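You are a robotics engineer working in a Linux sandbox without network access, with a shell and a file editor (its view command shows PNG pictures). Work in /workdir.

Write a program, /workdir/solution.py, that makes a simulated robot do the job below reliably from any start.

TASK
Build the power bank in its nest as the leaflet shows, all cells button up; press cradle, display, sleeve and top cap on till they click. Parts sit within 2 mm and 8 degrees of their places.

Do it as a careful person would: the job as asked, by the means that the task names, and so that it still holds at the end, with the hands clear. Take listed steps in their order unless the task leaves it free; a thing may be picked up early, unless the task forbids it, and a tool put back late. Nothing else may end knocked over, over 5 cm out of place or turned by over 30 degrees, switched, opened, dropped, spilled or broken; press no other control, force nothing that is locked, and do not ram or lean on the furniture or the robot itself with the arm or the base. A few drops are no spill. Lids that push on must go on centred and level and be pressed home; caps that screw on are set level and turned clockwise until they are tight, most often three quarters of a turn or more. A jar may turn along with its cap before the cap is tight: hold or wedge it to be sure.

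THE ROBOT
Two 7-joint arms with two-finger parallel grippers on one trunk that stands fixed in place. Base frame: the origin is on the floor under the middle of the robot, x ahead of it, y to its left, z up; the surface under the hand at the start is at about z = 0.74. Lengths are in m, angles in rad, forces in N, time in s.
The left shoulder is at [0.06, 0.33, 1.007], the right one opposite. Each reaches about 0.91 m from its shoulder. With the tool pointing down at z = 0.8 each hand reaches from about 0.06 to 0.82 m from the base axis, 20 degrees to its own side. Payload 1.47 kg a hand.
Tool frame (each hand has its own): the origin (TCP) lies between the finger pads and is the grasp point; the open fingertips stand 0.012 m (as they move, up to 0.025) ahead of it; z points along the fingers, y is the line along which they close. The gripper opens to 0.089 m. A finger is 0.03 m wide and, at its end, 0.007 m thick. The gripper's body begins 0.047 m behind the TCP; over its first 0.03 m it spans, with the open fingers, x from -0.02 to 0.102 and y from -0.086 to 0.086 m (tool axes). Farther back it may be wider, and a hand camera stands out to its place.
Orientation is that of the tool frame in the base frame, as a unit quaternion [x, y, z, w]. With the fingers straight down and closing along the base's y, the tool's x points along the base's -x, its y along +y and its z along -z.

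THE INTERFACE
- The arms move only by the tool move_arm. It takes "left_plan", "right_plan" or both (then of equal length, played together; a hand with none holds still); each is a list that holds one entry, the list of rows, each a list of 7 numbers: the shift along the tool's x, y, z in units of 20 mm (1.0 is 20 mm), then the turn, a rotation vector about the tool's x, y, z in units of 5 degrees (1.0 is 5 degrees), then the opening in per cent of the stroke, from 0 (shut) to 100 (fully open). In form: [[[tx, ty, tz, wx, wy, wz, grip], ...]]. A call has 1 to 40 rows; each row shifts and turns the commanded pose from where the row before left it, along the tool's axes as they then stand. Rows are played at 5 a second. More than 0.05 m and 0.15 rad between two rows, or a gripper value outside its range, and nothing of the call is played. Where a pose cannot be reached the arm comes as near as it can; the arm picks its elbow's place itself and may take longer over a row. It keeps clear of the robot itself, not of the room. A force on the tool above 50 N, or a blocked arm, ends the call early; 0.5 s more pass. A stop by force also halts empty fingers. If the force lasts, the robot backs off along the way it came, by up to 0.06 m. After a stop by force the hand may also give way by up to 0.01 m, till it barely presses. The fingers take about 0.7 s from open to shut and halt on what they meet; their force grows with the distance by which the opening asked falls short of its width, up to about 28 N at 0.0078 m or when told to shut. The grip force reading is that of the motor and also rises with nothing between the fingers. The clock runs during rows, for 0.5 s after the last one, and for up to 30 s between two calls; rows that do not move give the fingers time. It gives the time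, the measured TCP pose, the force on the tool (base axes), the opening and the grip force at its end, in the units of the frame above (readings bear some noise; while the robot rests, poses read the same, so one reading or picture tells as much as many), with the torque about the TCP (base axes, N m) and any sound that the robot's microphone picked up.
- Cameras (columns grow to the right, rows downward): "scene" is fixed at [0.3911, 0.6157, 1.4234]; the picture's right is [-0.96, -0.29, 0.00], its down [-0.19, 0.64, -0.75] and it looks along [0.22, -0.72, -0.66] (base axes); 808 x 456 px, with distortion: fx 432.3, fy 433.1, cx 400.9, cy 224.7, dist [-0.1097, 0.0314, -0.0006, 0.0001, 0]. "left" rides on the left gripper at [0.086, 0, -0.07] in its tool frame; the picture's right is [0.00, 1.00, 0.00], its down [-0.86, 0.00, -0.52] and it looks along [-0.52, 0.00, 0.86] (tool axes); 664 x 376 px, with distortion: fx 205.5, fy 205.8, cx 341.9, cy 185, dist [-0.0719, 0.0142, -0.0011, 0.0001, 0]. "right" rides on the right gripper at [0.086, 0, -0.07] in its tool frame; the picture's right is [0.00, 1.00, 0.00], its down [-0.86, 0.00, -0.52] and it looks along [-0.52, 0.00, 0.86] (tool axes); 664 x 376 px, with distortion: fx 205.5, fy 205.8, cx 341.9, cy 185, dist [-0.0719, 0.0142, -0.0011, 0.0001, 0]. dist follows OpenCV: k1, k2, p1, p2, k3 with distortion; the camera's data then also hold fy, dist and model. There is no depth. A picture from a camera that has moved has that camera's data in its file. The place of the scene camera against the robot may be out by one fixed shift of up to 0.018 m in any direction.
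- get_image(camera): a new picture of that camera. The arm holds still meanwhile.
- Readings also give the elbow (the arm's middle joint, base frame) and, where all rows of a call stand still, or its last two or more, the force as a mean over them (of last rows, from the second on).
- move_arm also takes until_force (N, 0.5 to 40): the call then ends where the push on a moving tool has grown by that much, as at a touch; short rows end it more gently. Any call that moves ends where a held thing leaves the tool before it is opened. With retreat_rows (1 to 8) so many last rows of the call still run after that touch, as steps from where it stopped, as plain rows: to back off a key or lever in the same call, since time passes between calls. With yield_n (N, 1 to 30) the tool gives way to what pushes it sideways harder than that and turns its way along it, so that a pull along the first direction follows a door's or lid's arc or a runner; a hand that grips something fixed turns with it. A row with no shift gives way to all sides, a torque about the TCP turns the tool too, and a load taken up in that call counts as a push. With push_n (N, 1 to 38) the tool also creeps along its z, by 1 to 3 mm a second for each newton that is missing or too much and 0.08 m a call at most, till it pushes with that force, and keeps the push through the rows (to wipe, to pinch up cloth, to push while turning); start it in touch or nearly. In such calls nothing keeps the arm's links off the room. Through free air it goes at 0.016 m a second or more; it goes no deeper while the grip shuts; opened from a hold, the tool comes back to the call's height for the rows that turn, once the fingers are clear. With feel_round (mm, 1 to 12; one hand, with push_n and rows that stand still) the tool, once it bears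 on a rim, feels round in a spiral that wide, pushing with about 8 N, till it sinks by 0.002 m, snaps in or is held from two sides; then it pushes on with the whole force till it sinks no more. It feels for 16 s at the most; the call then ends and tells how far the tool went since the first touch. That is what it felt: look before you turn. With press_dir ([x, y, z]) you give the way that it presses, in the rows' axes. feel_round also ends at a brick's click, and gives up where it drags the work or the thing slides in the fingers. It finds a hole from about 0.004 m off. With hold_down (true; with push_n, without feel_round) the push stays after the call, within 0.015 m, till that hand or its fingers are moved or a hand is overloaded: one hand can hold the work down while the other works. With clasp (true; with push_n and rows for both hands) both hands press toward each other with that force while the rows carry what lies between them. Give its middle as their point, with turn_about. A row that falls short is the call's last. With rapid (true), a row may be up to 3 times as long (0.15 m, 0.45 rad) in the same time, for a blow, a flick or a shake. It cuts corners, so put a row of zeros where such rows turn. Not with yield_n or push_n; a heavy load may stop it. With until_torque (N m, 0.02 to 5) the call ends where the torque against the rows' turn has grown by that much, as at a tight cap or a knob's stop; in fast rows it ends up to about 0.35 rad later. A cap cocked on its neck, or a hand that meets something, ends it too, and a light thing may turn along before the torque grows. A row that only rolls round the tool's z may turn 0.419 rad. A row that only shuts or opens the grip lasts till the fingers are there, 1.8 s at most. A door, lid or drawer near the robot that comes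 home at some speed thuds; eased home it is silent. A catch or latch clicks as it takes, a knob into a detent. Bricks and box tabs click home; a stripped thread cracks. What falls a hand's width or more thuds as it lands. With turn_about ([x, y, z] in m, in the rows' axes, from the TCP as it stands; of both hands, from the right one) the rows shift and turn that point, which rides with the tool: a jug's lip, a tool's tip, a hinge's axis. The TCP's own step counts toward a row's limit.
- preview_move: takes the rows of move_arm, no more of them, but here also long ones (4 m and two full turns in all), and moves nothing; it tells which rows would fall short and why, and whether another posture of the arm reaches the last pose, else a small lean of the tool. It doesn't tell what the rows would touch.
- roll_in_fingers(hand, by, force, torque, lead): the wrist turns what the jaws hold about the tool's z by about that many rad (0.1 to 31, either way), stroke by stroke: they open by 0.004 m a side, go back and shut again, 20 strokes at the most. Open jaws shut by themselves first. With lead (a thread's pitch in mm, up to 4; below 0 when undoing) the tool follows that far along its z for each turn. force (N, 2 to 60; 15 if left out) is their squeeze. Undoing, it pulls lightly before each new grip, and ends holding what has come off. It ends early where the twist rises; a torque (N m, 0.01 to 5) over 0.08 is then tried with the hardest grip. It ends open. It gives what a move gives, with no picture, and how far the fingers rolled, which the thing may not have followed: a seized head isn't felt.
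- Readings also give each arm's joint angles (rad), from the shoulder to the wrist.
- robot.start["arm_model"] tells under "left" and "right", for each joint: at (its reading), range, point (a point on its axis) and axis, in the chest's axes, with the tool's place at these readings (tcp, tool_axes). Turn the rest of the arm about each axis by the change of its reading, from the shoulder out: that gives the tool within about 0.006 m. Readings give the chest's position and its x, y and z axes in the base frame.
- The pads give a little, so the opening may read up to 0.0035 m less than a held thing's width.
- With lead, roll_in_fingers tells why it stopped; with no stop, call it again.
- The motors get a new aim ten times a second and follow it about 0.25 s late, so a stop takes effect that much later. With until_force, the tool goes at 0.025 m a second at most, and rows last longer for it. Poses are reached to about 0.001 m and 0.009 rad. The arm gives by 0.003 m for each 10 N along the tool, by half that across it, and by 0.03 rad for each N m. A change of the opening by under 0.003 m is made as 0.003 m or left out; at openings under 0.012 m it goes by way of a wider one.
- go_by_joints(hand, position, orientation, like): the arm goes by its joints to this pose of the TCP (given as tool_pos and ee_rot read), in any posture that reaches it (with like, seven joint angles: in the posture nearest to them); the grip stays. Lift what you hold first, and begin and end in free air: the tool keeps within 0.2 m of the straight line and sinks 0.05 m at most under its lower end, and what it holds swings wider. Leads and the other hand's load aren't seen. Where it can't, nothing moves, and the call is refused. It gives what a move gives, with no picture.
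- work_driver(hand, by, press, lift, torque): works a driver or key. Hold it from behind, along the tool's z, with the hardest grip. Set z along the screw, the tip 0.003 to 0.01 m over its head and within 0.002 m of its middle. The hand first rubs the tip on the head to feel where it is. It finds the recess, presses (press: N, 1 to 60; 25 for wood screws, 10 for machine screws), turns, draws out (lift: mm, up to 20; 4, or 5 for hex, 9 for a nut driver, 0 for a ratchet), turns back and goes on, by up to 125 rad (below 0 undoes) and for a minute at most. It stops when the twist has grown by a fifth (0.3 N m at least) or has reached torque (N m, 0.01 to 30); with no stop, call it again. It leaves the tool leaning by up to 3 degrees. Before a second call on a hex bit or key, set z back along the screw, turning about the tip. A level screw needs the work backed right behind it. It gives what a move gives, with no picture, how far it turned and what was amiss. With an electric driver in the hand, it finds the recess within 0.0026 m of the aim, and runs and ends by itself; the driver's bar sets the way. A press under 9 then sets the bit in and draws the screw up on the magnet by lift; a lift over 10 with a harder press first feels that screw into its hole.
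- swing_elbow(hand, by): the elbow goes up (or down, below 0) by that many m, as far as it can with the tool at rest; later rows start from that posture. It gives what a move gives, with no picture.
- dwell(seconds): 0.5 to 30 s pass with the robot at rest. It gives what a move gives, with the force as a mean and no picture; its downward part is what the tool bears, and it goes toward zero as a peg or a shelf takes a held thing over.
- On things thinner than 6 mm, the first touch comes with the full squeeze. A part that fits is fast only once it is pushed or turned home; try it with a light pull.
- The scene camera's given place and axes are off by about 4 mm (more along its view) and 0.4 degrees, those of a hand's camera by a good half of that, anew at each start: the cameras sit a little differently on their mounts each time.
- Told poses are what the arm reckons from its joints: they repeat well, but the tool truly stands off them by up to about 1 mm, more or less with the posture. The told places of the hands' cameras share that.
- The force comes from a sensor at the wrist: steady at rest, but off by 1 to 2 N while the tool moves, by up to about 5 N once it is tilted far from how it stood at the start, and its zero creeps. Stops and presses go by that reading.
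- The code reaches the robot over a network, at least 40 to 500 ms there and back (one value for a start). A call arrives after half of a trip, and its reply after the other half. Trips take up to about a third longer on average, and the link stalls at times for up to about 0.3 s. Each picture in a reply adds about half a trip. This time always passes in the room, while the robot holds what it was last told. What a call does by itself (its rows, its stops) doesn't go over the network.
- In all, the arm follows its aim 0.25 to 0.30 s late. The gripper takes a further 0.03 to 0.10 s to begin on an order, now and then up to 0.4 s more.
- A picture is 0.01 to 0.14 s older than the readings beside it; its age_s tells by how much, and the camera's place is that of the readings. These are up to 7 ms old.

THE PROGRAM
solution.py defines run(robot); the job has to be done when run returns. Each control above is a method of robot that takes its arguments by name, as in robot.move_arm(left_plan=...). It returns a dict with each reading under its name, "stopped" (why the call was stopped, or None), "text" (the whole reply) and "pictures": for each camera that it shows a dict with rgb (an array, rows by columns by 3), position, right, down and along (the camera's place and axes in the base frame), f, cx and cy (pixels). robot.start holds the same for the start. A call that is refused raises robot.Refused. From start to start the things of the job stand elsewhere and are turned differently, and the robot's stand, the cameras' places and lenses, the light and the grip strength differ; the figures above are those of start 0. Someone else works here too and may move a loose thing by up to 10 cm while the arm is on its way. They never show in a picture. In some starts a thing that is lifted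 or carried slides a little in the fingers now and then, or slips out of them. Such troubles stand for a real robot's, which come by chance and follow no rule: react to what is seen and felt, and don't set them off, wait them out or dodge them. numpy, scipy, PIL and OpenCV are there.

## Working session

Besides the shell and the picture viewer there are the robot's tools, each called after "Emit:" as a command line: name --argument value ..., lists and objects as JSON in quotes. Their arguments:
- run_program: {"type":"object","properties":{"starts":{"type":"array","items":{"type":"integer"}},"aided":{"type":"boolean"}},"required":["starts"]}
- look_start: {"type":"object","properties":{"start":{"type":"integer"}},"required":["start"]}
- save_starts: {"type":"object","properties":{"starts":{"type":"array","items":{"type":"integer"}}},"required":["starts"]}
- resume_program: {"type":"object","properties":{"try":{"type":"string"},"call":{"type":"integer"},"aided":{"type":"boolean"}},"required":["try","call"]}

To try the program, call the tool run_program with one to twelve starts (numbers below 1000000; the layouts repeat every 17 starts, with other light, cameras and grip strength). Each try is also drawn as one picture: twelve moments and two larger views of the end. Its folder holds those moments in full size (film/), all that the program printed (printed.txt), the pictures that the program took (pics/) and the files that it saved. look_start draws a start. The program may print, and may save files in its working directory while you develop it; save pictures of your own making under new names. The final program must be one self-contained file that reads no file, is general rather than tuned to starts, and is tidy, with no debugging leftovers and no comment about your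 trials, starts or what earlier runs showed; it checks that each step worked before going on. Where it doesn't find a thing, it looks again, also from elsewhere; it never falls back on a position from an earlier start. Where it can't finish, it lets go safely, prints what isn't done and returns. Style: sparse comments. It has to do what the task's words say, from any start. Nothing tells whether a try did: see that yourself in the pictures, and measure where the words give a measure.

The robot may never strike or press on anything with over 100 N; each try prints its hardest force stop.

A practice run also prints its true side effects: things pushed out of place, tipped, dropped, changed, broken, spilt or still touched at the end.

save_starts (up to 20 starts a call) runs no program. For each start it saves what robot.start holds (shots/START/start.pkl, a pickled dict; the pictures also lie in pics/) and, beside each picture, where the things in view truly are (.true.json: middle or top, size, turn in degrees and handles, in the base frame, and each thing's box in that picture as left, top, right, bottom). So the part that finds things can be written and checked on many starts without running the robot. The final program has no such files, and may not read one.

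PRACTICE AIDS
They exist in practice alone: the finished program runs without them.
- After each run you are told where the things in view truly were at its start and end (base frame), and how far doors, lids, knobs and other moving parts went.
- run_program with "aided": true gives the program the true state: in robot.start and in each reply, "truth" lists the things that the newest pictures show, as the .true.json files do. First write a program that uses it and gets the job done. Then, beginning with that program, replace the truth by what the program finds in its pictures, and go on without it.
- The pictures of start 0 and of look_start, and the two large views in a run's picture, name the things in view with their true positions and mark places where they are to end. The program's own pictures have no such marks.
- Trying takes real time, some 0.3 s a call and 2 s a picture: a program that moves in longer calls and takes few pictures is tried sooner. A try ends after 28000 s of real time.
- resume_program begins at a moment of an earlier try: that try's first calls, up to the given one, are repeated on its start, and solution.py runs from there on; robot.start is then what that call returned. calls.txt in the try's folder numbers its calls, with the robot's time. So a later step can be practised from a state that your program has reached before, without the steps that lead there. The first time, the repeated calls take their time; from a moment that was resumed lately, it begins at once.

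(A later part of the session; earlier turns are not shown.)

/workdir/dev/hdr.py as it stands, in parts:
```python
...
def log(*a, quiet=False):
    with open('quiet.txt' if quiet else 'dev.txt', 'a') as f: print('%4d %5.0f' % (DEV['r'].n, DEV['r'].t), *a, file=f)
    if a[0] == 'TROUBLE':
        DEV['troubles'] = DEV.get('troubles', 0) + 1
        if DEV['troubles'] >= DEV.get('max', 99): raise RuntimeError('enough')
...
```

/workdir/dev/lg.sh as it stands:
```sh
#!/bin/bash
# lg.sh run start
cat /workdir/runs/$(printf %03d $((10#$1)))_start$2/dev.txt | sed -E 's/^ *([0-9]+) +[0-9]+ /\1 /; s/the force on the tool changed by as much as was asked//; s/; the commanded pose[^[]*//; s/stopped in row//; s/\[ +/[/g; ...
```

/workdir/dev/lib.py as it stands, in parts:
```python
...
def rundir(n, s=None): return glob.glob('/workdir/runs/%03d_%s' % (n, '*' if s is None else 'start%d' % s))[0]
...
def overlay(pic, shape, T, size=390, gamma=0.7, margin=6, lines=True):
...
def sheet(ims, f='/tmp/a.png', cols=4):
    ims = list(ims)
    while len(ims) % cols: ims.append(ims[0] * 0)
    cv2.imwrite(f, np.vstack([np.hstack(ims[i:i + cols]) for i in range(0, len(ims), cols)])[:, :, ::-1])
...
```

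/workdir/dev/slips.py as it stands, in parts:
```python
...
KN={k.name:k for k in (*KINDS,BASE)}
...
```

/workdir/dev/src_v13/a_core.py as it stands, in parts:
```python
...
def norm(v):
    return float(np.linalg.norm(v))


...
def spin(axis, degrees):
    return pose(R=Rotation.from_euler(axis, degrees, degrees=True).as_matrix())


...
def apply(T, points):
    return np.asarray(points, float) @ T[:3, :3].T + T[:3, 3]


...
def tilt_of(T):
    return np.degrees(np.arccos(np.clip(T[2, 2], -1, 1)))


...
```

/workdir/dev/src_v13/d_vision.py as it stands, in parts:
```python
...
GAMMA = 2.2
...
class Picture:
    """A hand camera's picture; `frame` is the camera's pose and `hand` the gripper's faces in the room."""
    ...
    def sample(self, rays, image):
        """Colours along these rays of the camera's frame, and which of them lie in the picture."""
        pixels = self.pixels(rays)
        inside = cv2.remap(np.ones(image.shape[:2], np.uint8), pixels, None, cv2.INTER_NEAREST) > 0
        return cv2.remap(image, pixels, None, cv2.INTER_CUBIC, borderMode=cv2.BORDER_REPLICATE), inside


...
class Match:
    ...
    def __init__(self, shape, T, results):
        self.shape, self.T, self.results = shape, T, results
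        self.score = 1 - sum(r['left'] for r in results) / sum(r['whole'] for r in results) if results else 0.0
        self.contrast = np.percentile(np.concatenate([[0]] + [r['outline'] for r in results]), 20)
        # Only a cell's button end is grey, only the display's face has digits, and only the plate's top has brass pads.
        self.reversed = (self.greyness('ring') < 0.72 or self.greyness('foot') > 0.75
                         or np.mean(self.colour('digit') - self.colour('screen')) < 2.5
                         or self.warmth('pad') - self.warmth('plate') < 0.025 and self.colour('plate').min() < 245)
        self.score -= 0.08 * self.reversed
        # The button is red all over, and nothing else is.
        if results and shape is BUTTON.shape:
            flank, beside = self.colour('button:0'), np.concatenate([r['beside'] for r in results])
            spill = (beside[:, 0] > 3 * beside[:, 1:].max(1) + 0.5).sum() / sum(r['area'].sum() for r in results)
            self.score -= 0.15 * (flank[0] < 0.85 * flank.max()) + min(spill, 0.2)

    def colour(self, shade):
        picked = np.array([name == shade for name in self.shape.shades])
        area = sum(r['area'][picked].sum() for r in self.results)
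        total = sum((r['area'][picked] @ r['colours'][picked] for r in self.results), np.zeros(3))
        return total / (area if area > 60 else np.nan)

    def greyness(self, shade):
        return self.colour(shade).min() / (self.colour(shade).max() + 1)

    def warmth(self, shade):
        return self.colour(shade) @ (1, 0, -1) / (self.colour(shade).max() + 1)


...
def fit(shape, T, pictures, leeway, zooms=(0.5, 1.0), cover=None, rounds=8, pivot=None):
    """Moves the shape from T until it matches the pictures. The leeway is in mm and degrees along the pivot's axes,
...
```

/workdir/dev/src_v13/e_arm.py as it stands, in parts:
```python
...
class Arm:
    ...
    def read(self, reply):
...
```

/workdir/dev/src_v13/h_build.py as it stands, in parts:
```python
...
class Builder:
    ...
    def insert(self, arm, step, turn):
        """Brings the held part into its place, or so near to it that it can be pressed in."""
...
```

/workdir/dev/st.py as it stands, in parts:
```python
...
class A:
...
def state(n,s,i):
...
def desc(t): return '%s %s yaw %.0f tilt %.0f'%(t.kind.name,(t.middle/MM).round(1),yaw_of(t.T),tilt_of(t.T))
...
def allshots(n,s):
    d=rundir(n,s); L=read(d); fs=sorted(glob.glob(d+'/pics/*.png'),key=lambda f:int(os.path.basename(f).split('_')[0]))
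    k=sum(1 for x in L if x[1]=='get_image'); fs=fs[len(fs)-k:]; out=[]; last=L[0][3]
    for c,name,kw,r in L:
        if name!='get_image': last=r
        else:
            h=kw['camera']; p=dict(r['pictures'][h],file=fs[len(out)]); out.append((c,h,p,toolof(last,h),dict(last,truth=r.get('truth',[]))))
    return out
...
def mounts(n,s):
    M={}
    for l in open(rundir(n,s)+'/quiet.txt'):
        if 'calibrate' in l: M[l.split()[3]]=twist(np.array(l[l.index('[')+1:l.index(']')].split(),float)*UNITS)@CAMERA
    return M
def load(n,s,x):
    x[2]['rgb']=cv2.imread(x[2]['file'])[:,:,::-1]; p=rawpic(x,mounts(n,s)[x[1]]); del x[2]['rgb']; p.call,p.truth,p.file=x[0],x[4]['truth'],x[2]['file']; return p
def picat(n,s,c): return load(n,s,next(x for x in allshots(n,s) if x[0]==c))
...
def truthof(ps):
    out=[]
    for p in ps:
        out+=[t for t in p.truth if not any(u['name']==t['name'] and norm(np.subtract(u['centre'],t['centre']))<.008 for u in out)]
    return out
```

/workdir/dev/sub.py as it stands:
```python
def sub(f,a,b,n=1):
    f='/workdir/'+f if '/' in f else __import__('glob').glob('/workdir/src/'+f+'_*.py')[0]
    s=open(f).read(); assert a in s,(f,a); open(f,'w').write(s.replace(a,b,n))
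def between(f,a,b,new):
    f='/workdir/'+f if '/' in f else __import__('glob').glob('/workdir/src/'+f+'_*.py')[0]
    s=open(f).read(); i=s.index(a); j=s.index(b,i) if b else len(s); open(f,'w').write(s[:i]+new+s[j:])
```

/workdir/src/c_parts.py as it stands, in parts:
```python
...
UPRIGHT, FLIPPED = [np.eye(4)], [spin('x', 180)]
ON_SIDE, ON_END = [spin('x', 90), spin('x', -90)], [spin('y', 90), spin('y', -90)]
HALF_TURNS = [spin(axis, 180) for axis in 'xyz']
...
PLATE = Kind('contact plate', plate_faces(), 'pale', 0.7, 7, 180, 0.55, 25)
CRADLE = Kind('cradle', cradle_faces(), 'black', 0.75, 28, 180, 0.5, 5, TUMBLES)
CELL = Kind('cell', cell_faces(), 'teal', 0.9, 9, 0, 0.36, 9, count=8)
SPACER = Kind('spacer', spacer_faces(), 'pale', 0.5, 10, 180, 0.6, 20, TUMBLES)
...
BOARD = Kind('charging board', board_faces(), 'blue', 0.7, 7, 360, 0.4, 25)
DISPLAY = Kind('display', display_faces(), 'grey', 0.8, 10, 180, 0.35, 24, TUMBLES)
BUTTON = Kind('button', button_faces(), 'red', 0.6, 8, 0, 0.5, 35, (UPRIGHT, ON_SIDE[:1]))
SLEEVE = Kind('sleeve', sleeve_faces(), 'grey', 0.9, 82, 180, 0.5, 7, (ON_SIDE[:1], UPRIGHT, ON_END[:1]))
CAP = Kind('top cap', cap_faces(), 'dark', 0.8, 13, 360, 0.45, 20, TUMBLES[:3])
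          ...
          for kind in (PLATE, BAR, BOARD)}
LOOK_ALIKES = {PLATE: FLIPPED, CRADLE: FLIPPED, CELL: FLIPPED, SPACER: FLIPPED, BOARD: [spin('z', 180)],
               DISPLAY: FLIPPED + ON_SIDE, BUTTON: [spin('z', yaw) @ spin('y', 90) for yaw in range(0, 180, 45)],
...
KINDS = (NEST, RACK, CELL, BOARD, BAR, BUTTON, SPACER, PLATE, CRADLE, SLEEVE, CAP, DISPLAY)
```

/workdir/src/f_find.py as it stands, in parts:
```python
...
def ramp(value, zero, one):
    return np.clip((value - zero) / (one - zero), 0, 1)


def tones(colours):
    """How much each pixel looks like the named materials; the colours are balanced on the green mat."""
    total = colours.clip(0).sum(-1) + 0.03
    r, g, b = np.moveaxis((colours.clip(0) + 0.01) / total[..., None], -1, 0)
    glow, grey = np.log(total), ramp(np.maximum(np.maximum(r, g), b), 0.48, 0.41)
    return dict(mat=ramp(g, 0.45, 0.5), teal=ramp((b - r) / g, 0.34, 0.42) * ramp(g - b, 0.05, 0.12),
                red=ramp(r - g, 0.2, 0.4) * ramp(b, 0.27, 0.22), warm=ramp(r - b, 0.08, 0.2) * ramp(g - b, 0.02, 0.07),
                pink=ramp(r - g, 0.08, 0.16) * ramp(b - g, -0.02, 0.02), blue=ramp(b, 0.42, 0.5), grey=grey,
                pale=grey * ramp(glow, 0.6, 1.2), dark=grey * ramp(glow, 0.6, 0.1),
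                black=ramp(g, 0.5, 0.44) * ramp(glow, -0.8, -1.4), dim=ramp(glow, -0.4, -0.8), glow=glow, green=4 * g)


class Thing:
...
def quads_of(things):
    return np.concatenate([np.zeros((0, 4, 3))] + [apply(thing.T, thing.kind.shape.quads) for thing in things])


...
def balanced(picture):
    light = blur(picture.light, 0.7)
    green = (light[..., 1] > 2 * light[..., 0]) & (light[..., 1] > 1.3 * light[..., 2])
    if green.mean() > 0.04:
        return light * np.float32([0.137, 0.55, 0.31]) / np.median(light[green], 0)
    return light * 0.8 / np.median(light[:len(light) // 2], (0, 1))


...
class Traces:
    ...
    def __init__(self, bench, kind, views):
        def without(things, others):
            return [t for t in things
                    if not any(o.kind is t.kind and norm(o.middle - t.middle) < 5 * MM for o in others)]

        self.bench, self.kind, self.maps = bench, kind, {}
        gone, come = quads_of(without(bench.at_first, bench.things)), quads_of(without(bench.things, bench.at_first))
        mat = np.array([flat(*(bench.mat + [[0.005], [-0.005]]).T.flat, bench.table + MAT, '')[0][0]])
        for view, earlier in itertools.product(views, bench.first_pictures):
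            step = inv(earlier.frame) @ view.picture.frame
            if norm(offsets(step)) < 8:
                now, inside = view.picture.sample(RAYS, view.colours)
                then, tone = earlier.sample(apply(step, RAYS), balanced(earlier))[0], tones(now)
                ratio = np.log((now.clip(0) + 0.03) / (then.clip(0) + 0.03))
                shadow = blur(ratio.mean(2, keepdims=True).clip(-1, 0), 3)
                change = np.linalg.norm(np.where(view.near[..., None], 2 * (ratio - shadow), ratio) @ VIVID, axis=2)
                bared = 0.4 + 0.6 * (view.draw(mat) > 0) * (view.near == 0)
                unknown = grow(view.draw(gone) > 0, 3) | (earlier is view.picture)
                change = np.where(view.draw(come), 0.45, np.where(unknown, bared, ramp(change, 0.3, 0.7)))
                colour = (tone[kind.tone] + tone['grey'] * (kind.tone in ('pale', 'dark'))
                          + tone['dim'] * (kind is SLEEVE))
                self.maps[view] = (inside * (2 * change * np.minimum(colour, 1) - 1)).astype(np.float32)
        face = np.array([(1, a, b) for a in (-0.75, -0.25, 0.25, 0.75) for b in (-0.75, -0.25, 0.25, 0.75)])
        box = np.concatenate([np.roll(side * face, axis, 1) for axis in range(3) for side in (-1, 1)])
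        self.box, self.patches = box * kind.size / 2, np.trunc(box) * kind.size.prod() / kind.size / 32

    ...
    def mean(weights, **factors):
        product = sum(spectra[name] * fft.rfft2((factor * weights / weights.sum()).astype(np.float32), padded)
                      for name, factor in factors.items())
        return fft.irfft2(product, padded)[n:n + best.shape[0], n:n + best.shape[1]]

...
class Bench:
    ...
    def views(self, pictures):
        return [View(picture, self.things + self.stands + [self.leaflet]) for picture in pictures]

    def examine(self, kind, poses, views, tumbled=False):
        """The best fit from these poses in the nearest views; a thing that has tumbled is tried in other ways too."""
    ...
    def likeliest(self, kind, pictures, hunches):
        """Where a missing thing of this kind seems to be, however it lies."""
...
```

View /tmp/a.png

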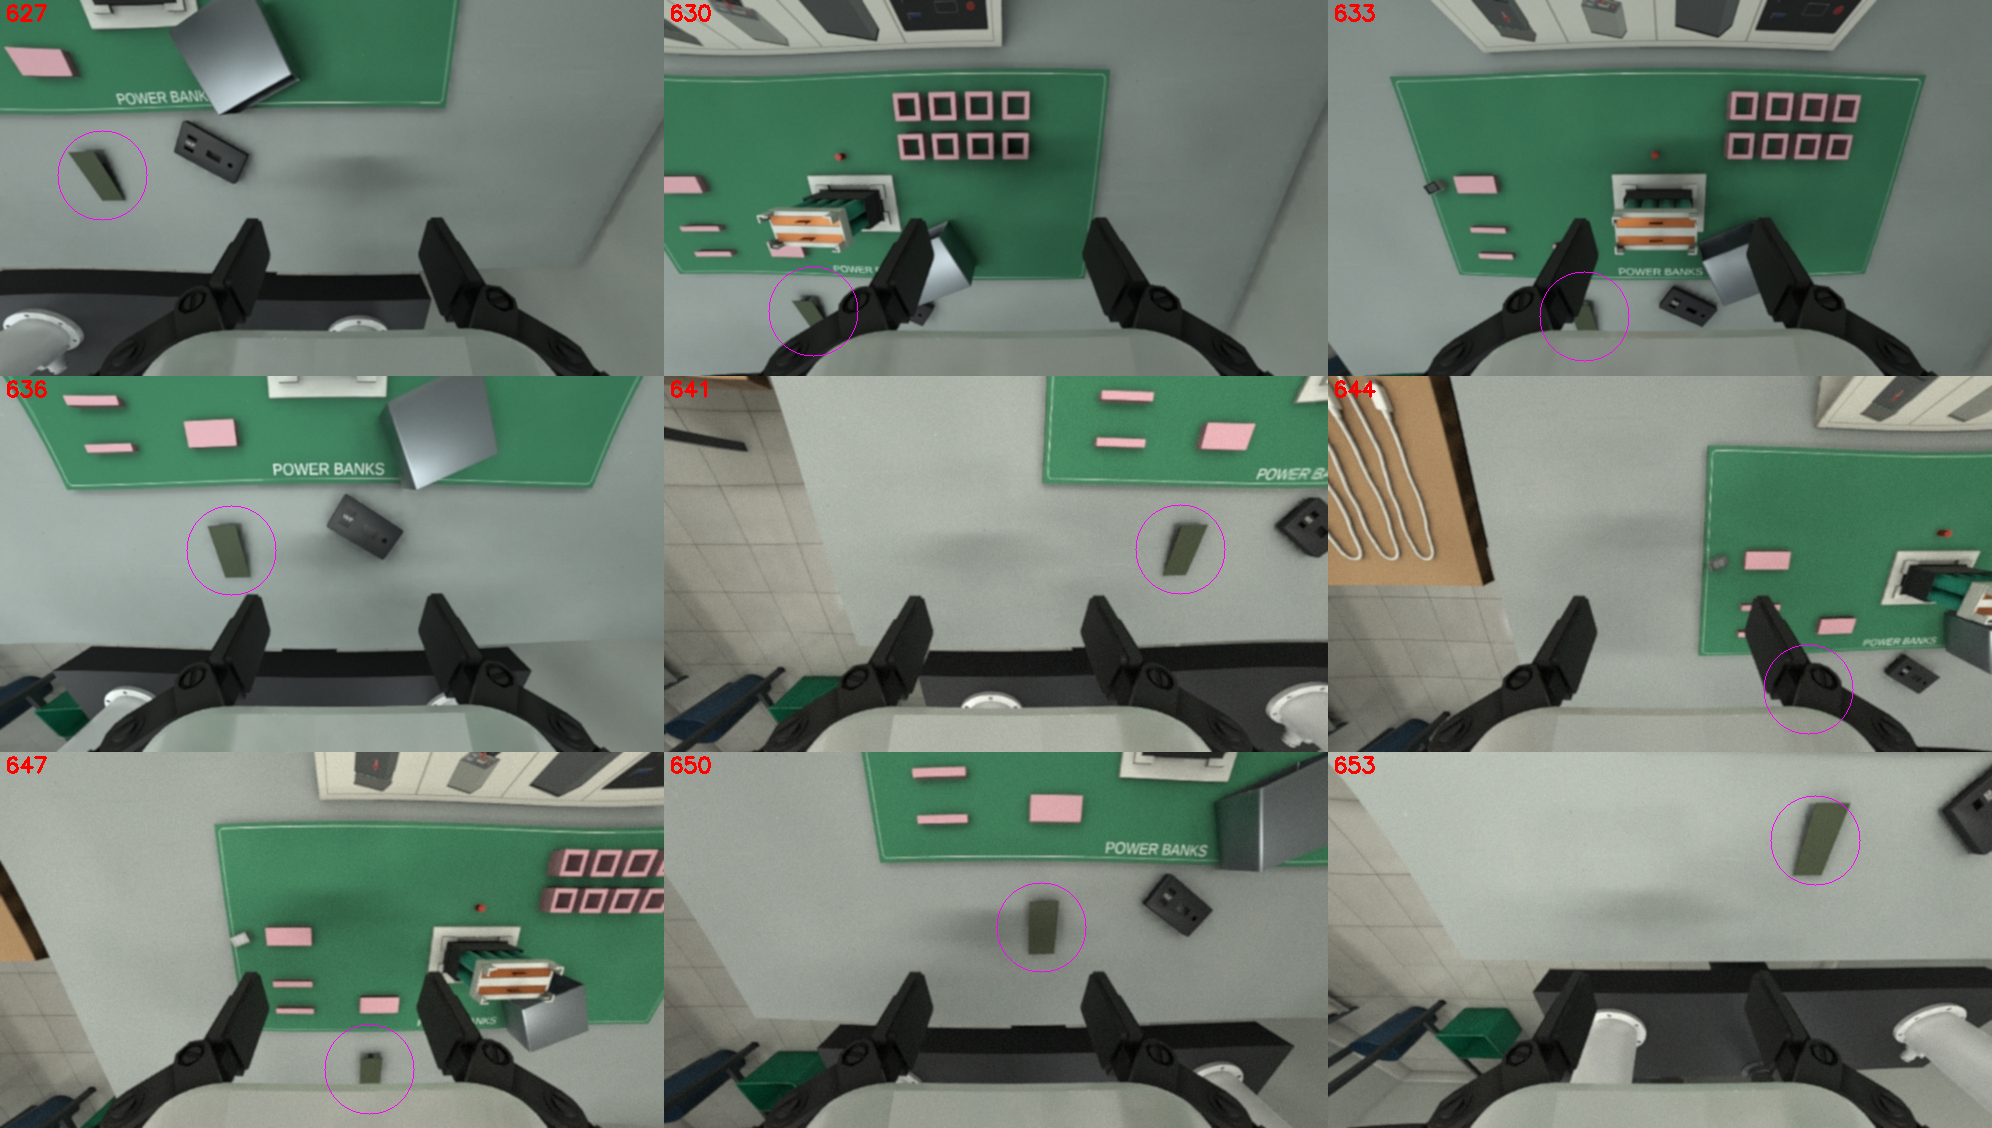

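```bash
cd /workdir; cat > /tmp/c9.py <<'E'
import sys; sys.path.insert(0,'/workdir/dev')
from st import *
import re
def obs(n,s):
    f=open(rundir(n,s)+'/obs.pkl','rb'); o=[]
    while True:
        try: o.append(pickle.load(f))
        except EOFError: return o
ims=[]
for n,s in [(58,138),(58,139),(58,140),(58,141)]+[(46,s) for s in range(105,117)]:
    seen=set()
    for o in obs(n,s):
        if o['kind']=='charging board' and o['call'] not in seen and (n==58 or o['who'] in ('recognise','inspect')):
            try: p=picat(n,s,o['call'])
            except StopIteration: continue
            seen.add(o['call'])
            cover=quads_of([Thing(KN[k],T) for k,T in o['others'] if k in KN and norm(T[:3,3]-o['T'][:3,3])<.16])
            m=fit(BOARD.shape,o['T'],[p],(.1,)*6,cover=cover,rounds=1)
            t=[t['tilt'] for t in p.truth if 'board' in t['name']]
            pts=apply(o['T'],np.array([[(x,y,0) for x in (-.012,.02) for y in (-.013,.013)]]))
            c,_=p.sample(apply(inv(p.frame),pts),balanced(p)); c=np.median(c[0],0); tot=c.sum()+.03
            print(n,s,o['call'],o['who'][:9],t,round(tilt_of(o['T'])),'top',m.colour('board').round(),round(float(m.warmth('board')),2),'under',m.colour('border:under').round(),round(float(m.warmth('border:under')),2),((c+.01)/tot).round(2),round(float(np.log(tot)),1))
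E
python3 /tmp/c9.py 2>&1 | sed 's/\[nan nan nan\] nan/-/; s/\.\+ / /g' | tr -s ' '
```

```text
58 138 504 recognise [0] 0 top [ 75 93 121.] -0.38 under - [0.2 0.25 0.55] 0.1
58 138 506 pick [0] 0 top [48 62 87.] -0.44 under - [0.21 0.25 0.53] -0.4
58 138 516 check_loa [87] 86 top [28 36 57.] -0.5 under - [0.12 0.21 0.67] -1.4
58 138 520 hand_over [87] 86 top - under [33 38 29.] 0.1 [0.33 0.41 0.26] -2.2
58 138 522 hand_over [87] 87 top - under [35 40 31.] 0.11 [0.32 0.41 0.27] -2.2
58 138 526 hand_over [87] 86 top - under [24 28 21.] 0.12 [0.34 0.37 0.29] -2.6
58 138 533 check_loa [180] 180 top - under [47 52 42.] 0.09 [0.34 0.38 0.28] -1.6
58 138 575 recognise [173] 173 top - under [68 79 63.] 0.06 [0.34 0.38 0.28] -0.9
58 138 577 pick [173] 172 top - under [61 69 56.] 0.07 [0.34 0.38 0.27] -1.0
58 138 585 check_loa [86] 86 top - under [26 30 22.] 0.12 [0.34 0.38 0.29] -2.6
58 138 589 hand_over [86] 86 top [29 41 67.] -0.56 under - [0.13 0.22 0.66] -0.8
58 138 591 hand_over [86] 86 top [39 49 74.] -0.47 under - [0.14 0.21 0.65] -0.8
58 138 595 hand_over [86] 86 top [34 42 63.] -0.45 under - [0.14 0.22 0.64] -1.4
58 138 602 check_loa [0] 0 top [37 47 70.] -0.47 under - [0.2 0.24 0.55] -1.5
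58 138 607 recognise [0] 0 top [ 75 93 120.] -0.37 under - [0.19 0.24 0.56] 0.1
58 138 609 pick [0] 0 top [53 66 87.] -0.39 under - [0.21 0.25 0.54] -0.3
58 138 616 check_loa [1] 0 top [38 48 64.] -0.4 under - [0.26 0.28 0.46] -0.9
58 138 618 check_loa [1] 0 top [36 45 62.] -0.41 under - [0.26 0.28 0.47] -0.9
58 138 622 inspect [0] 3 top [53 64 82.] -0.35 under - [0.22 0.27 0.51] -0.4
58 139 529 recognise [0] 0 top [ 76 90 119.] -0.36 under - [0.2 0.24 0.56] 0.3
58 139 531 pick [0] 0 top [ 62 73 101.] -0.38 under - [0.2 0.24 0.56] -0.3
58 139 540 check_loa [91] 92 top [25 28 39.] -0.36 under - [0.21 0.27 0.52] -2.1
58 139 544 hand_over [91] 91 top - under [47 52 42.] 0.08 [0.35 0.41 0.25] -1.3
58 139 546 hand_over [91] 91 top - under [53 57 48.] 0.07 [0.35 0.4 0.25] -0.9
58 139 550 hand_over [91] 91 top - under [35 38 32.] 0.08 [0.35 0.39 0.26] -1.2
58 139 557 check_loa [180] 180 top - under [47 50 45.] 0.05 [0.34 0.38 0.28] -0.8
58 139 597 recognise [179] 180 top - under [57 65 55.] 0.03 [0.35 0.38 0.26] -0.5
58 139 599 pick [179] 180 top - under [54 60 52.] 0.04 [0.35 0.38 0.27] -0.5
58 139 609 check_loa [91] 91 top - under [37 40 34.] 0.08 [0.36 0.39 0.25] -1.1
58 139 613 hand_over [91] 91 top [26 33 50.] -0.47 under - [0.14 0.23 0.63] -1.4
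58 139 615 hand_over [91] 91 top [29 33 48.] -0.38 under - [0.15 0.24 0.61] -1.2
58 139 619 hand_over [91] 91 top [21 23 34.] -0.38 under - [0.21 0.26 0.53] -2.0
58 139 625 check_loa [0] 0 top [56 65 93.] -0.39 under - [0.21 0.25 0.55] -0.7
58 139 633 recognise [0] 0 top [ 62 77 107.] -0.41 under - [0.17 0.23 0.59] 0.1
58 139 635 pick [0] 0 top [43 54 78.] -0.44 under - [0.2 0.23 0.57] -0.3
58 139 645 check_loa [0] 0 top [30 38 56.] -0.46 under - [0.21 0.24 0.55] -0.9
58 139 647 check_loa [0] 0 top [35 41 59.] -0.4 under - [0.2 0.23 0.56] -0.8
58 139 651 inspect [0] 2 top [48 58 80.] -0.39 under - [0.19 0.23 0.58] -0.3
58 140 546 recognise [0] 0 top [47 64 86.] -0.44 under - [0.16 0.21 0.64] -0.4
58 140 548 pick [0] 0 top [38 53 72.] -0.47 under - [0.22 0.26 0.52] -0.2
58 140 555 check_loa [90] 90 top [32 37 51.] -0.36 under - [0.23 0.26 0.51] -1.3
58 140 559 hand_over [90] 91 top - under [35 41 31.] 0.09 [0.33 0.4 0.27] -1.9
58 140 561 hand_over [90] 90 top - under [33 39 31.] 0.06 [0.33 0.4 0.27] -1.8
58 140 565 hand_over [90] 90 top - under [27 32 25.] 0.06 [0.33 0.39 0.28] -2.2
58 140 572 check_loa [180] 180 top - under [55 65 51.] 0.07 [0.34 0.39 0.27] -1.3
58 140 614 recognise [173] 174 top - under [53 66 51.] 0.04 [0.35 0.39 0.26] -0.9
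58 140 616 pick [173] 174 top - under [51 61 47.] 0.06 [0.35 0.39 0.26] -1.3
58 141 502 recognise [0] 0 top [ 90 100 122.] -0.26 under - [0.17 0.24 0.59] 0.1
58 141 504 pick [0] 0 top [69 75 90.] -0.23 under - [0.2 0.25 0.54] -0.2
58 141 511 check_loa [85] 86 top [35 37 52.] -0.32 under - [0.18 0.24 0.58] -1.4
58 141 515 hand_over [85] 85 top - under [35 38 29.] 0.16 [0.34 0.4 0.26] -2.2
58 141 517 hand_over [85] 86 top - under [42 45 35.] 0.15 [0.33 0.4 0.27] -2.1
58 141 521 hand_over [85] 85 top - under [30 32 25.] 0.16 [0.33 0.38 0.28] -2.5
58 141 527 check_loa [180] 180 top - under [82 86 71.] 0.13 [0.34 0.39 0.28] -0.8
58 141 567 recognise [178] 2 top [82 87 68.] 0.16 under - [0.34 0.39 0.28] -0.5
58 141 569 pick [178] 1 top [71 73 58.] 0.18 under - [0.34 0.38 0.28] -0.7
58 141 576 check_loa [178] 2 top [52 51 41.] 0.19 under - [0.34 0.37 0.29] -1.1
58 141 578 check_loa [180] 0 top [55 55 45.] 0.19 under - [0.34 0.37 0.29] -0.9
58 141 585 check_loa [180] 0 top [59 58 48.] 0.19 under - [0.34 0.38 0.29] -1.1
58 141 587 check_loa [180] 0 top [57 56 46.] 0.19 under - [0.34 0.37 0.29] -0.9
58 141 594 check_loa [180] 0 top [55 54 44.] 0.19 under - [0.34 0.38 0.28] -1.1
58 141 596 check_loa [180] 0 top [59 58 48.] 0.19 under - [0.34 0.37 0.29] -0.9
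58 141 603 check_loa [180] 0 top [60 59 49.] 0.19 under - [0.33 0.38 0.29] -1.1
58 141 605 check_loa [180] 0 top [61 60 49.] 0.19 under - [0.34 0.37 0.29] -0.9
58 141 612 check_loa [180] 0 top [64 63 51.] 0.19 under - [0.33 0.38 0.29] -1.0
58 141 656 recognise [171] 171 top - under [87 95 77.] 0.1 [0.34 0.38 0.28] -0.4
58 141 658 pick [171] 171 top - under [100 107 88.] 0.11 [0.34 0.39 0.28] -0.4
58 141 665 check_loa [72] 73 top - under [33 35 27.] 0.17 [0.34 0.39 0.27] -2.5
58 141 669 hand_over [72] 73 top [55 61 88.] -0.37 under - [0.17 0.21 0.62] -0.7
58 141 671 hand_over [72] 72 top [56 61 86.] -0.35 under - [0.17 0.22 0.61] -0.8
58 141 675 hand_over [72] 72 top [45 48 66.] -0.32 under - [0.15 0.22 0.63] -1.3
58 141 682 check_loa [0] 0 top [63 65 80.] -0.21 under - [0.21 0.25 0.54] -0.6
58 141 687 recognise [0] 0 top [ 85 96 118.] -0.27 under - [0.18 0.23 0.59] 0.0
58 141 689 pick [0] 0 top [73 80 99.] -0.26 under - [0.21 0.27 0.52] -0.2
58 141 696 check_loa [2] 1 top [53 60 74.] -0.28 under - [0.22 0.26 0.52] -0.8
58 141 698 check_loa [1] 1 top [52 54 66.] -0.21 under - [0.23 0.27 0.5 ] -0.6
58 141 702 inspect [0] 2 top [68 73 90.] -0.24 under - [0.19 0.24 0.57] -0.2
46 105 327 recognise [] 0 top [ 75 89 117.] -0.36 under - [0.19 0.24 0.57] 0.2
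46 105 343 inspect [] 1 top [49 61 82.] -0.39 under - [0.13 0.21 0.65] -0.9
46 106 359 recognise [] 0 top [ 61 75 100.] -0.38 under - [0.19 0.24 0.57] 0.2
46 106 375 inspect [] 3 top [58 66 83.] -0.29 under - [0.21 0.25 0.53] -0.1
46 107 537 recognise [] 0 top [ 63 78 109.] -0.42 under - [0.19 0.24 0.57] 0.1
46 107 539 recognise [] 0 top [53 65 92.] -0.42 under - [0.2 0.24 0.56] -0.3
46 107 554 inspect [] 3 top [57 66 90.] -0.36 under - [0.2 0.24 0.56] -0.2
46 108 303 recognise [] 0 top [ 75 88 111.] -0.32 under - [0.17 0.24 0.59] 0.0
46 108 319 inspect [] 3 top [54 61 76.] -0.3 under - [0.19 0.25 0.56] -0.2
46 109 301 recognise [] 0 top [ 81 97 131.] -0.38 under - [0.19 0.25 0.56] 0.1
46 109 316 inspect [] 2 top [ 72 82 106.] -0.32 under - [0.23 0.26 0.52] -0.1
46 110 397 recognise [] 0 top [ 82 103 135.] -0.39 under - [0.19 0.24 0.57] 0.1
46 110 412 inspect [] 2 top [58 72 93.] -0.37 under - [0.17 0.24 0.59] -0.5
46 111 293 recognise [] 0 top [ 89 105 138.] -0.35 under - [0.2 0.25 0.55] 0.1
46 111 311 inspect [] 2 top [ 74 84 108.] -0.31 under - [0.22 0.27 0.51] -0.2
46 112 386 recognise [] 0 top [ 76 93 120.] -0.37 under - [0.2 0.25 0.55] 0.0
46 112 388 recognise [] 0 top [52 64 86.] -0.39 under - [0.22 0.25 0.53] -0.4
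46 112 401 inspect [] 2 top [61 72 89.] -0.31 under - [0.2 0.26 0.54] -0.4
46 113 391 recognise [] 0 top [49 61 84.] -0.41 under - [0.2 0.23 0.57] 0.1
46 113 406 inspect [] 2 top [40 47 62.] -0.35 under - [0.2 0.23 0.57] -0.3
46 114 332 recognise [] 0 top [ 73 92 117.] -0.37 under - [0.2 0.25 0.55] 0.1
46 114 350 inspect [] 2 top [62 73 89.] -0.3 under - [0.2 0.24 0.56] -0.3
46 115 404 recognise [] 0 top [ 67 80 101.] -0.33 under - [0.2 0.24 0.55] 0.2
46 115 419 inspect [] 1 top [64 72 88.] -0.28 under - [0.21 0.25 0.53] -0.2
46 116 342 recognise [] 0 top [ 76 88 109.] -0.3 under - [0.19 0.24 0.57] 0.1
46 116 358 inspect [] 3 top [ 83 88 103.] -0.2 under - [0.22 0.26 0.52] -0.0
```

```bash
cd /workdir; python3 - <<'E'
import sys; sys.path.insert(0,'/workdir/dev')
from sub import *
between('d',"        # Only a cell's button end","        self.score -= 0.08","""        # Only a cell's button end is grey, and only the top of the display has digits, of the plate brass pads and
        # of the board a blue coat.
        self.reversed = (self.greyness('ring') < 0.72 or self.greyness('foot') > 0.75
                         or np.mean(self.colour('digit') - self.colour('screen')) < 2.5
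                         or self.warmth('pad') - self.warmth('plate') < 0.025 and self.colour('plate').min() < 245
                         or self.blueness('board') < 0 or self.blueness('border:under') > 0)
""")
sub('d',"""    def warmth(self, shade):
""","""    def blueness(self, shade):
        return self.colour(shade) @ (0, -1, 1)

    def warmth(self, shade):
""")
between('c',"LOOK_ALIKES = ","KINDS = ","""LOOK_ALIKES = {PLATE: FLIPPED, CRADLE: FLIPPED, CELL: FLIPPED, SPACER: FLIPPED, BOARD: HALF_TURNS, CAP: HALF_TURNS,
               DISPLAY: FLIPPED + ON_SIDE, BUTTON: [spin('z', yaw) @ spin('y', 90) for yaw in range(0, 180, 45)],
               SLEEVE: [spin('y', 90)]}
""")
sub('f',"""                black=ramp(g, 0.5, 0.44) * ramp(glow, -0.8, -1.4), dim=ramp(glow, -0.4, -0.8), glow=glow, green=4 * g)
""","""                black=ramp(g, 0.5, 0.44) * ramp(glow, -0.8, -1.4), dim=ramp(glow, -0.4, -0.8), glow=glow, green=4 * g,
                olive=ramp(r - b, 0.01, 0.04) * ramp(g - r, -0.01, 0.02))
""")
sub('f',"""                          + tone['dim'] * (kind is SLEEVE))
""","""                          + tone['dim'] * (kind is SLEEVE) + tone['olive'] * (kind is BOARD))
""")
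E
cat > /tmp/c10.py <<'E'
import sys; sys.path.insert(0,'/workdir/dev')
from st import *
os.environ['V']='1'
def first(n,s):
    out=[]
    for d in pickle.load(open(rundir(n,s)+'/first.pkl','rb')):
        p=Picture.__new__(Picture); vars(p).update(dict(d,light=255*(d['light'].astype(np.float32)/255)**GAMMA)); out.append(p)
    return out
for n,s,c,lo,hi in ((58,140,682,624,650),(58,140,607,575,601),(58,138,568,536,562),(58,139,594,560,588),(58,141,562,530,556),(58,141,649,608,643)):
    B=state(n,s,c); b=B.bench; b.first_pictures=first(n,s); b.things=[t for t in b.things if t.kind is not BOARD]; b.decoys=[]
    ps=[load(n,s,x) for x in allshots(n,s) if lo<x[0]<=hi][-8:]
    tr=[t for t in truthof(ps) if 'board' in t['name']]; t0=time.time()
    g=b.likeliest(BOARD,ps,[])
    print(n,s,c,len(ps),tr and (tr[0]['centre'],tr[0]['yaw'],tr[0]['tilt']),'=>',g and desc(g),round(time.time()-t0))
    more=[load(n,s,x) for x in allshots(n,s) if hi<x[0]<=c][:2]
    if g:
        m=b.examine(BOARD,[g.T],b.views(ps+more),tumbled=True); print('     then',round(m.score,2),desc(Thing(BOARD,m.T)))
E
python3 /tmp/c10.py
```

```text
  likely charging board 0.88 0.64 [405.203  51.857 743.541] 173 8
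58 140 682 8 ([0.405, 0.051, 0.743], -178.0, 173) => charging board [405.2  51.9 743.5] yaw -178 tilt 173 7
     then 0.66 charging board [405.1  51.7 743.9] yaw -178 tilt 172
  likely charging board 0.86 0.27 [652.344  88.836 749.763] 177 8
  likely charging board 0.85 0.27 [653.11   89.838 750.565] 176 8
  likely charging board 0.71 0.04 [657.924 101.52  752.152] 0 8
58 140 607 8 ([0.65, 0.084, 0.749], -120.0, 173) => charging board [653.1  89.8 750.6] yaw -118 tilt 176 12
     then 0.44 charging board [650.2  84.4 749.8] yaw -120 tilt 173
  likely charging board 0.93 0.3 [598.747 166.706 745.052] 168 8
  likely charging board 0.93 0.31 [598.179 166.986 744.058] 171 4
  likely charging board 0.92 0.38 [599.351 166.313 746.712] 171 4
  likely charging board 0.87 0.29 [597.63  167.598 741.765] 167 8
  likely charging board 0.57 0.0 [608.29  124.064 767.428] 66 8
58 138 568 8 ([0.6, 0.165, 0.749], 90.0, 173) => charging board [599.4 166.3 746.7] yaw 90 tilt 171 17
     then 0.5 charging board [599.6 165.6 749.3] yaw 90 tilt 172
  likely charging board 0.91 0.56 [620.083 175.424 752.006] 180 8
  likely charging board 0.91 0.56 [620.091 175.412 752.01 ] 180 8
  likely charging board 0.88 0.56 [620.087 175.409 752.009] 180 4
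  likely charging board 0.69 0.56 [620.085 175.418 752.011] 180 12
58 139 594 8 ([0.62, 0.175, 0.752], 150.0, 179) => charging board [620.1 175.4 752. ] yaw 150 tilt 180 16
     then 0.5 charging board [619.8 175.1 751.8] yaw 150 tilt 180
  likely charging board 0.92 0.6 [621.969 245.221 752.085] 180 8
58 141 562 8 ([0.621, 0.244, 0.751], 89.0, 178) => charging board [622.  245.2 752.1] yaw 89 tilt 180 7
     then 0.63 charging board [620.6 244.7 751.7] yaw 89 tilt 179
  likely charging board 0.69 0.47 [608.308 276.809 768.111] 54 8
  likely charging board 0.69 0.57 [602.119 273.766 757.566] 171 8
58 141 649 8 ([0.602, 0.273, 0.757], 90.0, 171) => charging board [602.1 273.8 757.6] yaw 89 tilt 171 9
     then 0.53 charging board [601.7 273.5 756.6] yaw 89 tilt 172
```

```bash
cd /workdir; cat > /tmp/c11.py <<'E'
import sys; sys.path.insert(0,'/workdir/dev')
from st import *
def obs(n,s):
    f=open(rundir(n,s)+'/obs.pkl','rb'); o=[]
    while True:
        try: o.append(pickle.load(f))
        except EOFError: return o
O=obs(58,138); ims=[]
for c in (827,829,833,837,843,856):
    o=[x for x in O if x['call']==c]; p=picat(58,138,c)
    print(c,[(t['centre'],t['tilt']) for t in p.truth if t['name']=='top cap'],[(x['who'],round(x['score'],2)) for x in o])
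    ims.append(overlay(p,CAP.shape,o[-1]['T'],size=500,margin=40))
sheet(ims,cols=3)
E
python3 /tmp/c11.py; W=135 dev/lg.sh 58 141 | awk '/STEP 17 /{p=1} p' | grep -E "STEP|HUNT|sight|TROUBLE|inspect|grasp|last|BOTH|AGAIN|heard|gripped|TESTF" | cut -c1-130
```

```text
827 [] [('recognise', np.float64(0.54))]
829 [] [('pick', np.float64(0.17)), ('recognise', np.float64(0.43)), ('pick', np.float64(0.44))]
833 [] [('recognise', np.float64(0.32)), ('recognise', np.float64(0.47))]
837 [] [('recognise', np.float64(0.45))]
843 [] [('recognise', np.float64(0.27)), ('recognise', np.float64(0.4))]
856 [] [('recognise', np.float64(0.33)), ('recognise', np.float64(0.36))]
925 == STEP 17 top cap cpu 257
925 TESTFLIP plan top cap 180 2 10.032077217837912
930 sight top cap 0.59 [-0.29 -0.75 1.06 -0.6 0.39 -0.06] [457.34 40.77 753.69] 0.7 2
932 last look 0.53 [-0.56 0.48 -0.31 -0.14 0.52 0.19]
934 gripped 38.0 [0.83 0.62 -2.74] [-0.2 -0.7 3.1]
935 TROUBLE the top cap was missed
968 HUNT top cap True 0.59 [460.48 42.21 752.01] 0 [460.73 42.38 752.63] 0.0
968 == STEP 17 top cap cpu 288
968 grasp left direct 1.0 [-0. 0. 29.05] 0 47
973 sight top cap 0.51 [0.79 0.07 1.44 -0.13 -1.17 -0.07] [461.12 41.85 754.06] 1.2 2
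975 last look 0.51 [0.24 -0.26 -0.16 0.16 -0.82 -0.17]
977 gripped 46.8 [0.52 0.29 -0.12] [-0.3 -0.5 0.1]
996 inspect top cap 0.57 [0.56 -0.06 1.58 0.12 -0.21 0.81] 0.51
1002 >>> heard: snap
```

View /tmp/a.png

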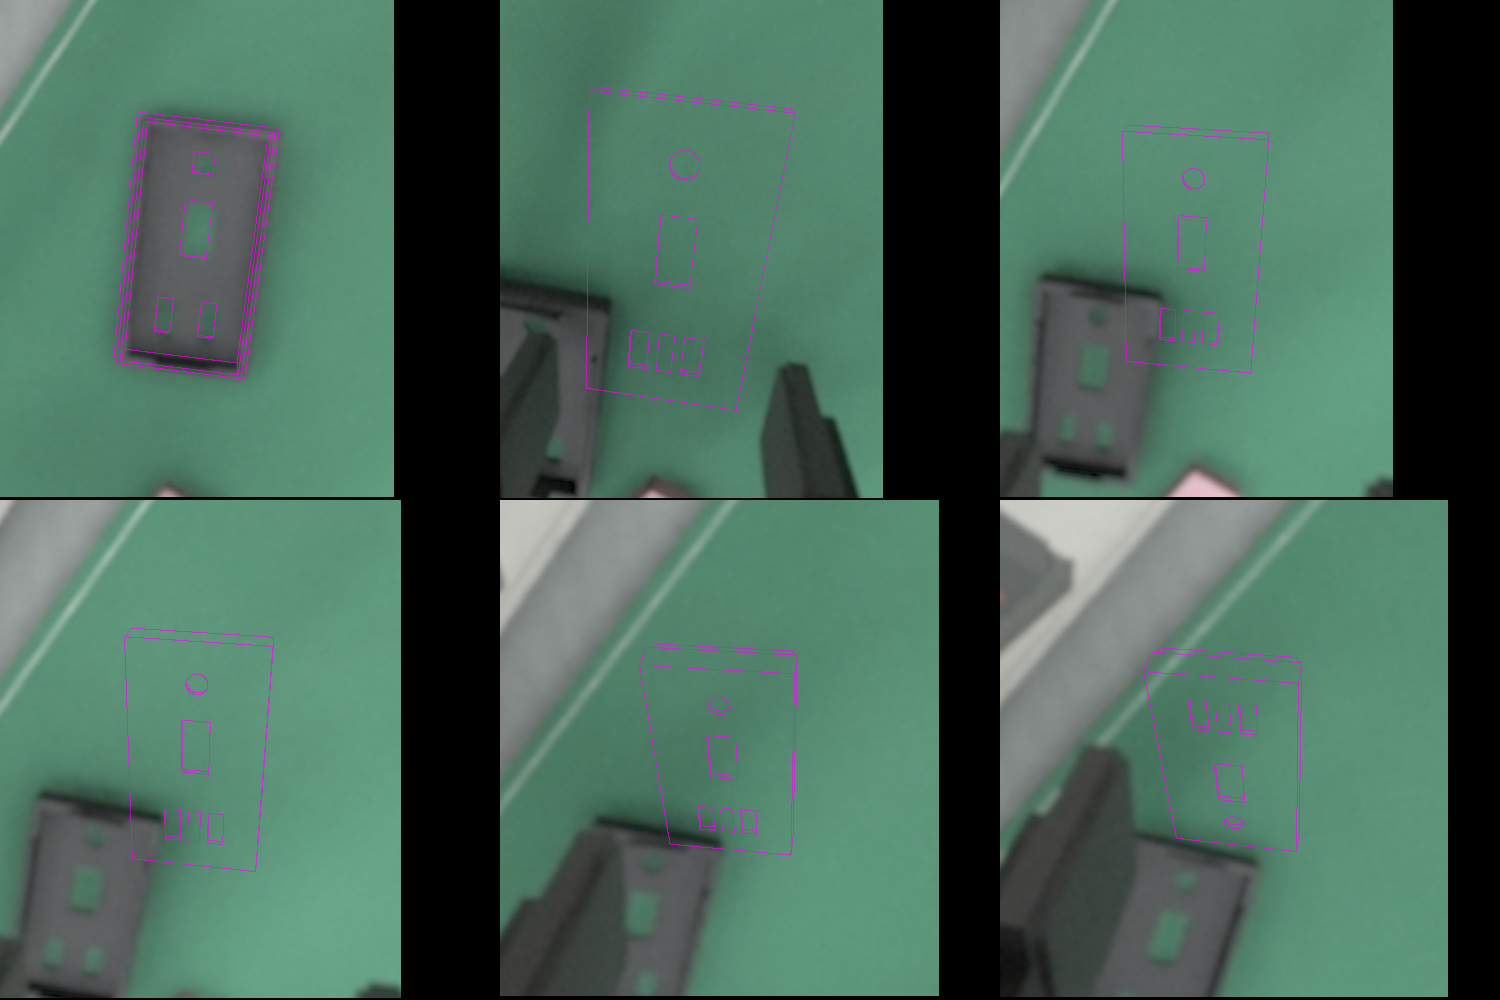

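```bash
cd /workdir; cat > /tmp/c12.py <<'E'
import sys; sys.path.insert(0,'/workdir/dev')
from st import *
from multiprocessing import Pool
import re
def obs(n,s):
    f=open(rundir(n,s)+'/obs.pkl','rb'); o=[]
    while True:
        try: o.append(pickle.load(f))
        except EOFError: return o
def job(a):
    n,s=a; out=[]
    try: O=obs(n,s); A={x[0]:x for x in allshots(n,s)}; mounts(n,s)['left']
    except Exception: return out
    last={}
    for o in O:
        if o['who'] in('recognise','pick'): last[o['call']]=o
    txt=open(rundir(n,s)+'/dev.txt').read().split('\n')
    ev=[(int(l[:4]),l[11:]) for l in txt if l[:4].strip().isdigit()]
    for c,o in last.items():
        if c not in A: continue
        k=KN[o['kind']]; p=load(n,s,A[c])
        cover=quads_of([Thing(KN[q],T) for q,T in o['others'] if q in KN and norm(T[:3,3]-o['T'][:3,3])<.16])
        m=fit(k.shape,o['T'],[p],(.1,)*6,zooms=(1.,),cover=cover,rounds=1)
        ol=np.concatenate([[0]]+[r['outline'] for r in m.results])
        nxt=next((l for cc,l in ev if cc>=c and l.startswith(('in hand','TROUBLE','STUCK','== STEP'))),'')
        out.append((k.name,n,s,c,o['who'],round(float(o['score']),2),round(float(np.percentile(ol,20)),1),round(float(np.percentile(ol,50)),1),nxt[:45]))
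    return out
jobs=[tuple(map(int,re.findall(r'\d+',os.path.basename(d)))) for d in sorted(glob.glob('/workdir/runs/05[38]_*')+glob.glob('/workdir/runs/046_*')+glob.glob('/workdir/runs/042_*')+glob.glob('/workdir/runs/033_*'))]
with Pool(2) as P: R=[l for r in P.map(job,jobs) for l in r]
pickle.dump(R,open('/tmp/contrast.pkl','wb'))
for k in KINDS[2:]:
    ok=[r for r in R if r[0]==k.name and r[-1].startswith('in hand')]
    print(k.name,k.contrast,len(ok),'p20',np.sort([r[6] for r in ok])[:5],'p50',np.sort([r[7] for r in ok])[:5],np.median([r[7] for r in ok]))
print()
for r in R:
    if not r[-1].startswith('in hand') and r[7]<14: print(*r)
E
time timeout 570 python3 /tmp/c12.py
```

```text
cell 9 386 p20 [5.4 5.5 6.2 8.5 9.2] p50 [13.3 14.9 15.9 16.1 17.3] 55.1
charging board 25 64 p20 [15.7 18.5 23.6 28.2 28.5] p50 [30.  30.4 31.7 35.2 40.1] 64.69999999999999
contact bar 30 102 p20 [27.5 32.4 49.8 56.5 63.2] p50 [62.7 64.8 87.9 95.9 99.3] 193.4
button 35 106 p20 [20.9 26.  29.  29.9 31.6] p50 [32.4 37.4 46.3 50.  56.9] 153.05
spacer 20 60 p20 [14.7 16.5 17.  18.1 22.1] p50 [37.4 39.6 57.2 58.2 69.9] 130.75
contact plate 25 56 p20 [27.6 28.2 33.  41.6 44.8] p50 [58.4 76.9 77.1 87.1 89.9] 138.1
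cradle 5 64 p20 [2.1 2.4 2.4 2.5 3. ] p50 [12.7 17.1 17.2 17.3 18. ] 29.700000000000003
sleeve 7 48 p20 [5.1 6.5 6.9 6.9 8.4] p50 [18.8 20.8 21.7 25.3 26.4] 42.35
top cap 20 62 p20 [ 9.7 10.1 10.6 10.7 11.6] p50 [16.  24.  25.4 31.6 33. ] 50.9
display 24 64 p20 [ 7.  11.  13.  17.4 18.6] p50 [19.  20.  25.2 26.9 28.1] 51.55

sleeve 46 105 391 pick 0.5 2.5 4.5 TROUBLE the sleeve was missed
spacer 46 106 262 pick 0.14 1.0 2.0 TROUBLE the spacer has moved
cradle 46 112 67 pick 0.13 2.7 5.3 TROUBLE the cradle has moved
cradle 46 115 71 pick 0.21 2.0 4.4 TROUBLE the cradle has moved
contact bar 53 117 798 pick 0.42 2.8 4.4 TROUBLE the contact bar was missed
spacer 53 121 353 pick 0.35 1.7 3.6 TROUBLE the spacer has moved
button 53 122 1167 recognise 0.4 4.8 11.3 == STEP 15 button cpu 445
button 53 122 1174 pick -0.08 3.5 8.4 TROUBLE the button has moved
top cap 58 138 829 pick 0.44 1.1 2.5 == STEP 17 top cap cpu 236
top cap 58 138 833 recognise 0.47 1.3 2.7 == STEP 17 top cap cpu 242
top cap 58 138 837 recognise 0.45 1.4 3.2 == STEP 17 top cap cpu 245
top cap 58 138 839 pick 0.46 1.2 2.7 == STEP 17 top cap cpu 245
top cap 58 138 843 recognise 0.4 2.0 3.8 == STEP 17 top cap cpu 250
top cap 58 138 847 recognise 0.39 1.8 2.8 == STEP 17 top cap cpu 256
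top cap 58 138 852 recognise 0.35 2.2 4.9 == STEP 17 top cap cpu 261
top cap 58 138 856 recognise 0.36 1.7 5.4 TROUBLE the top cap was missed
top cap 58 138 858 pick 0.36 2.7 6.7 TROUBLE the top cap was missed
spacer 58 140 359 recognise 0.35 2.2 5.2 TROUBLE the spacer is not where it was seen
real	0m22.457s
user	0m33.622s
sys	0m1.273s
```

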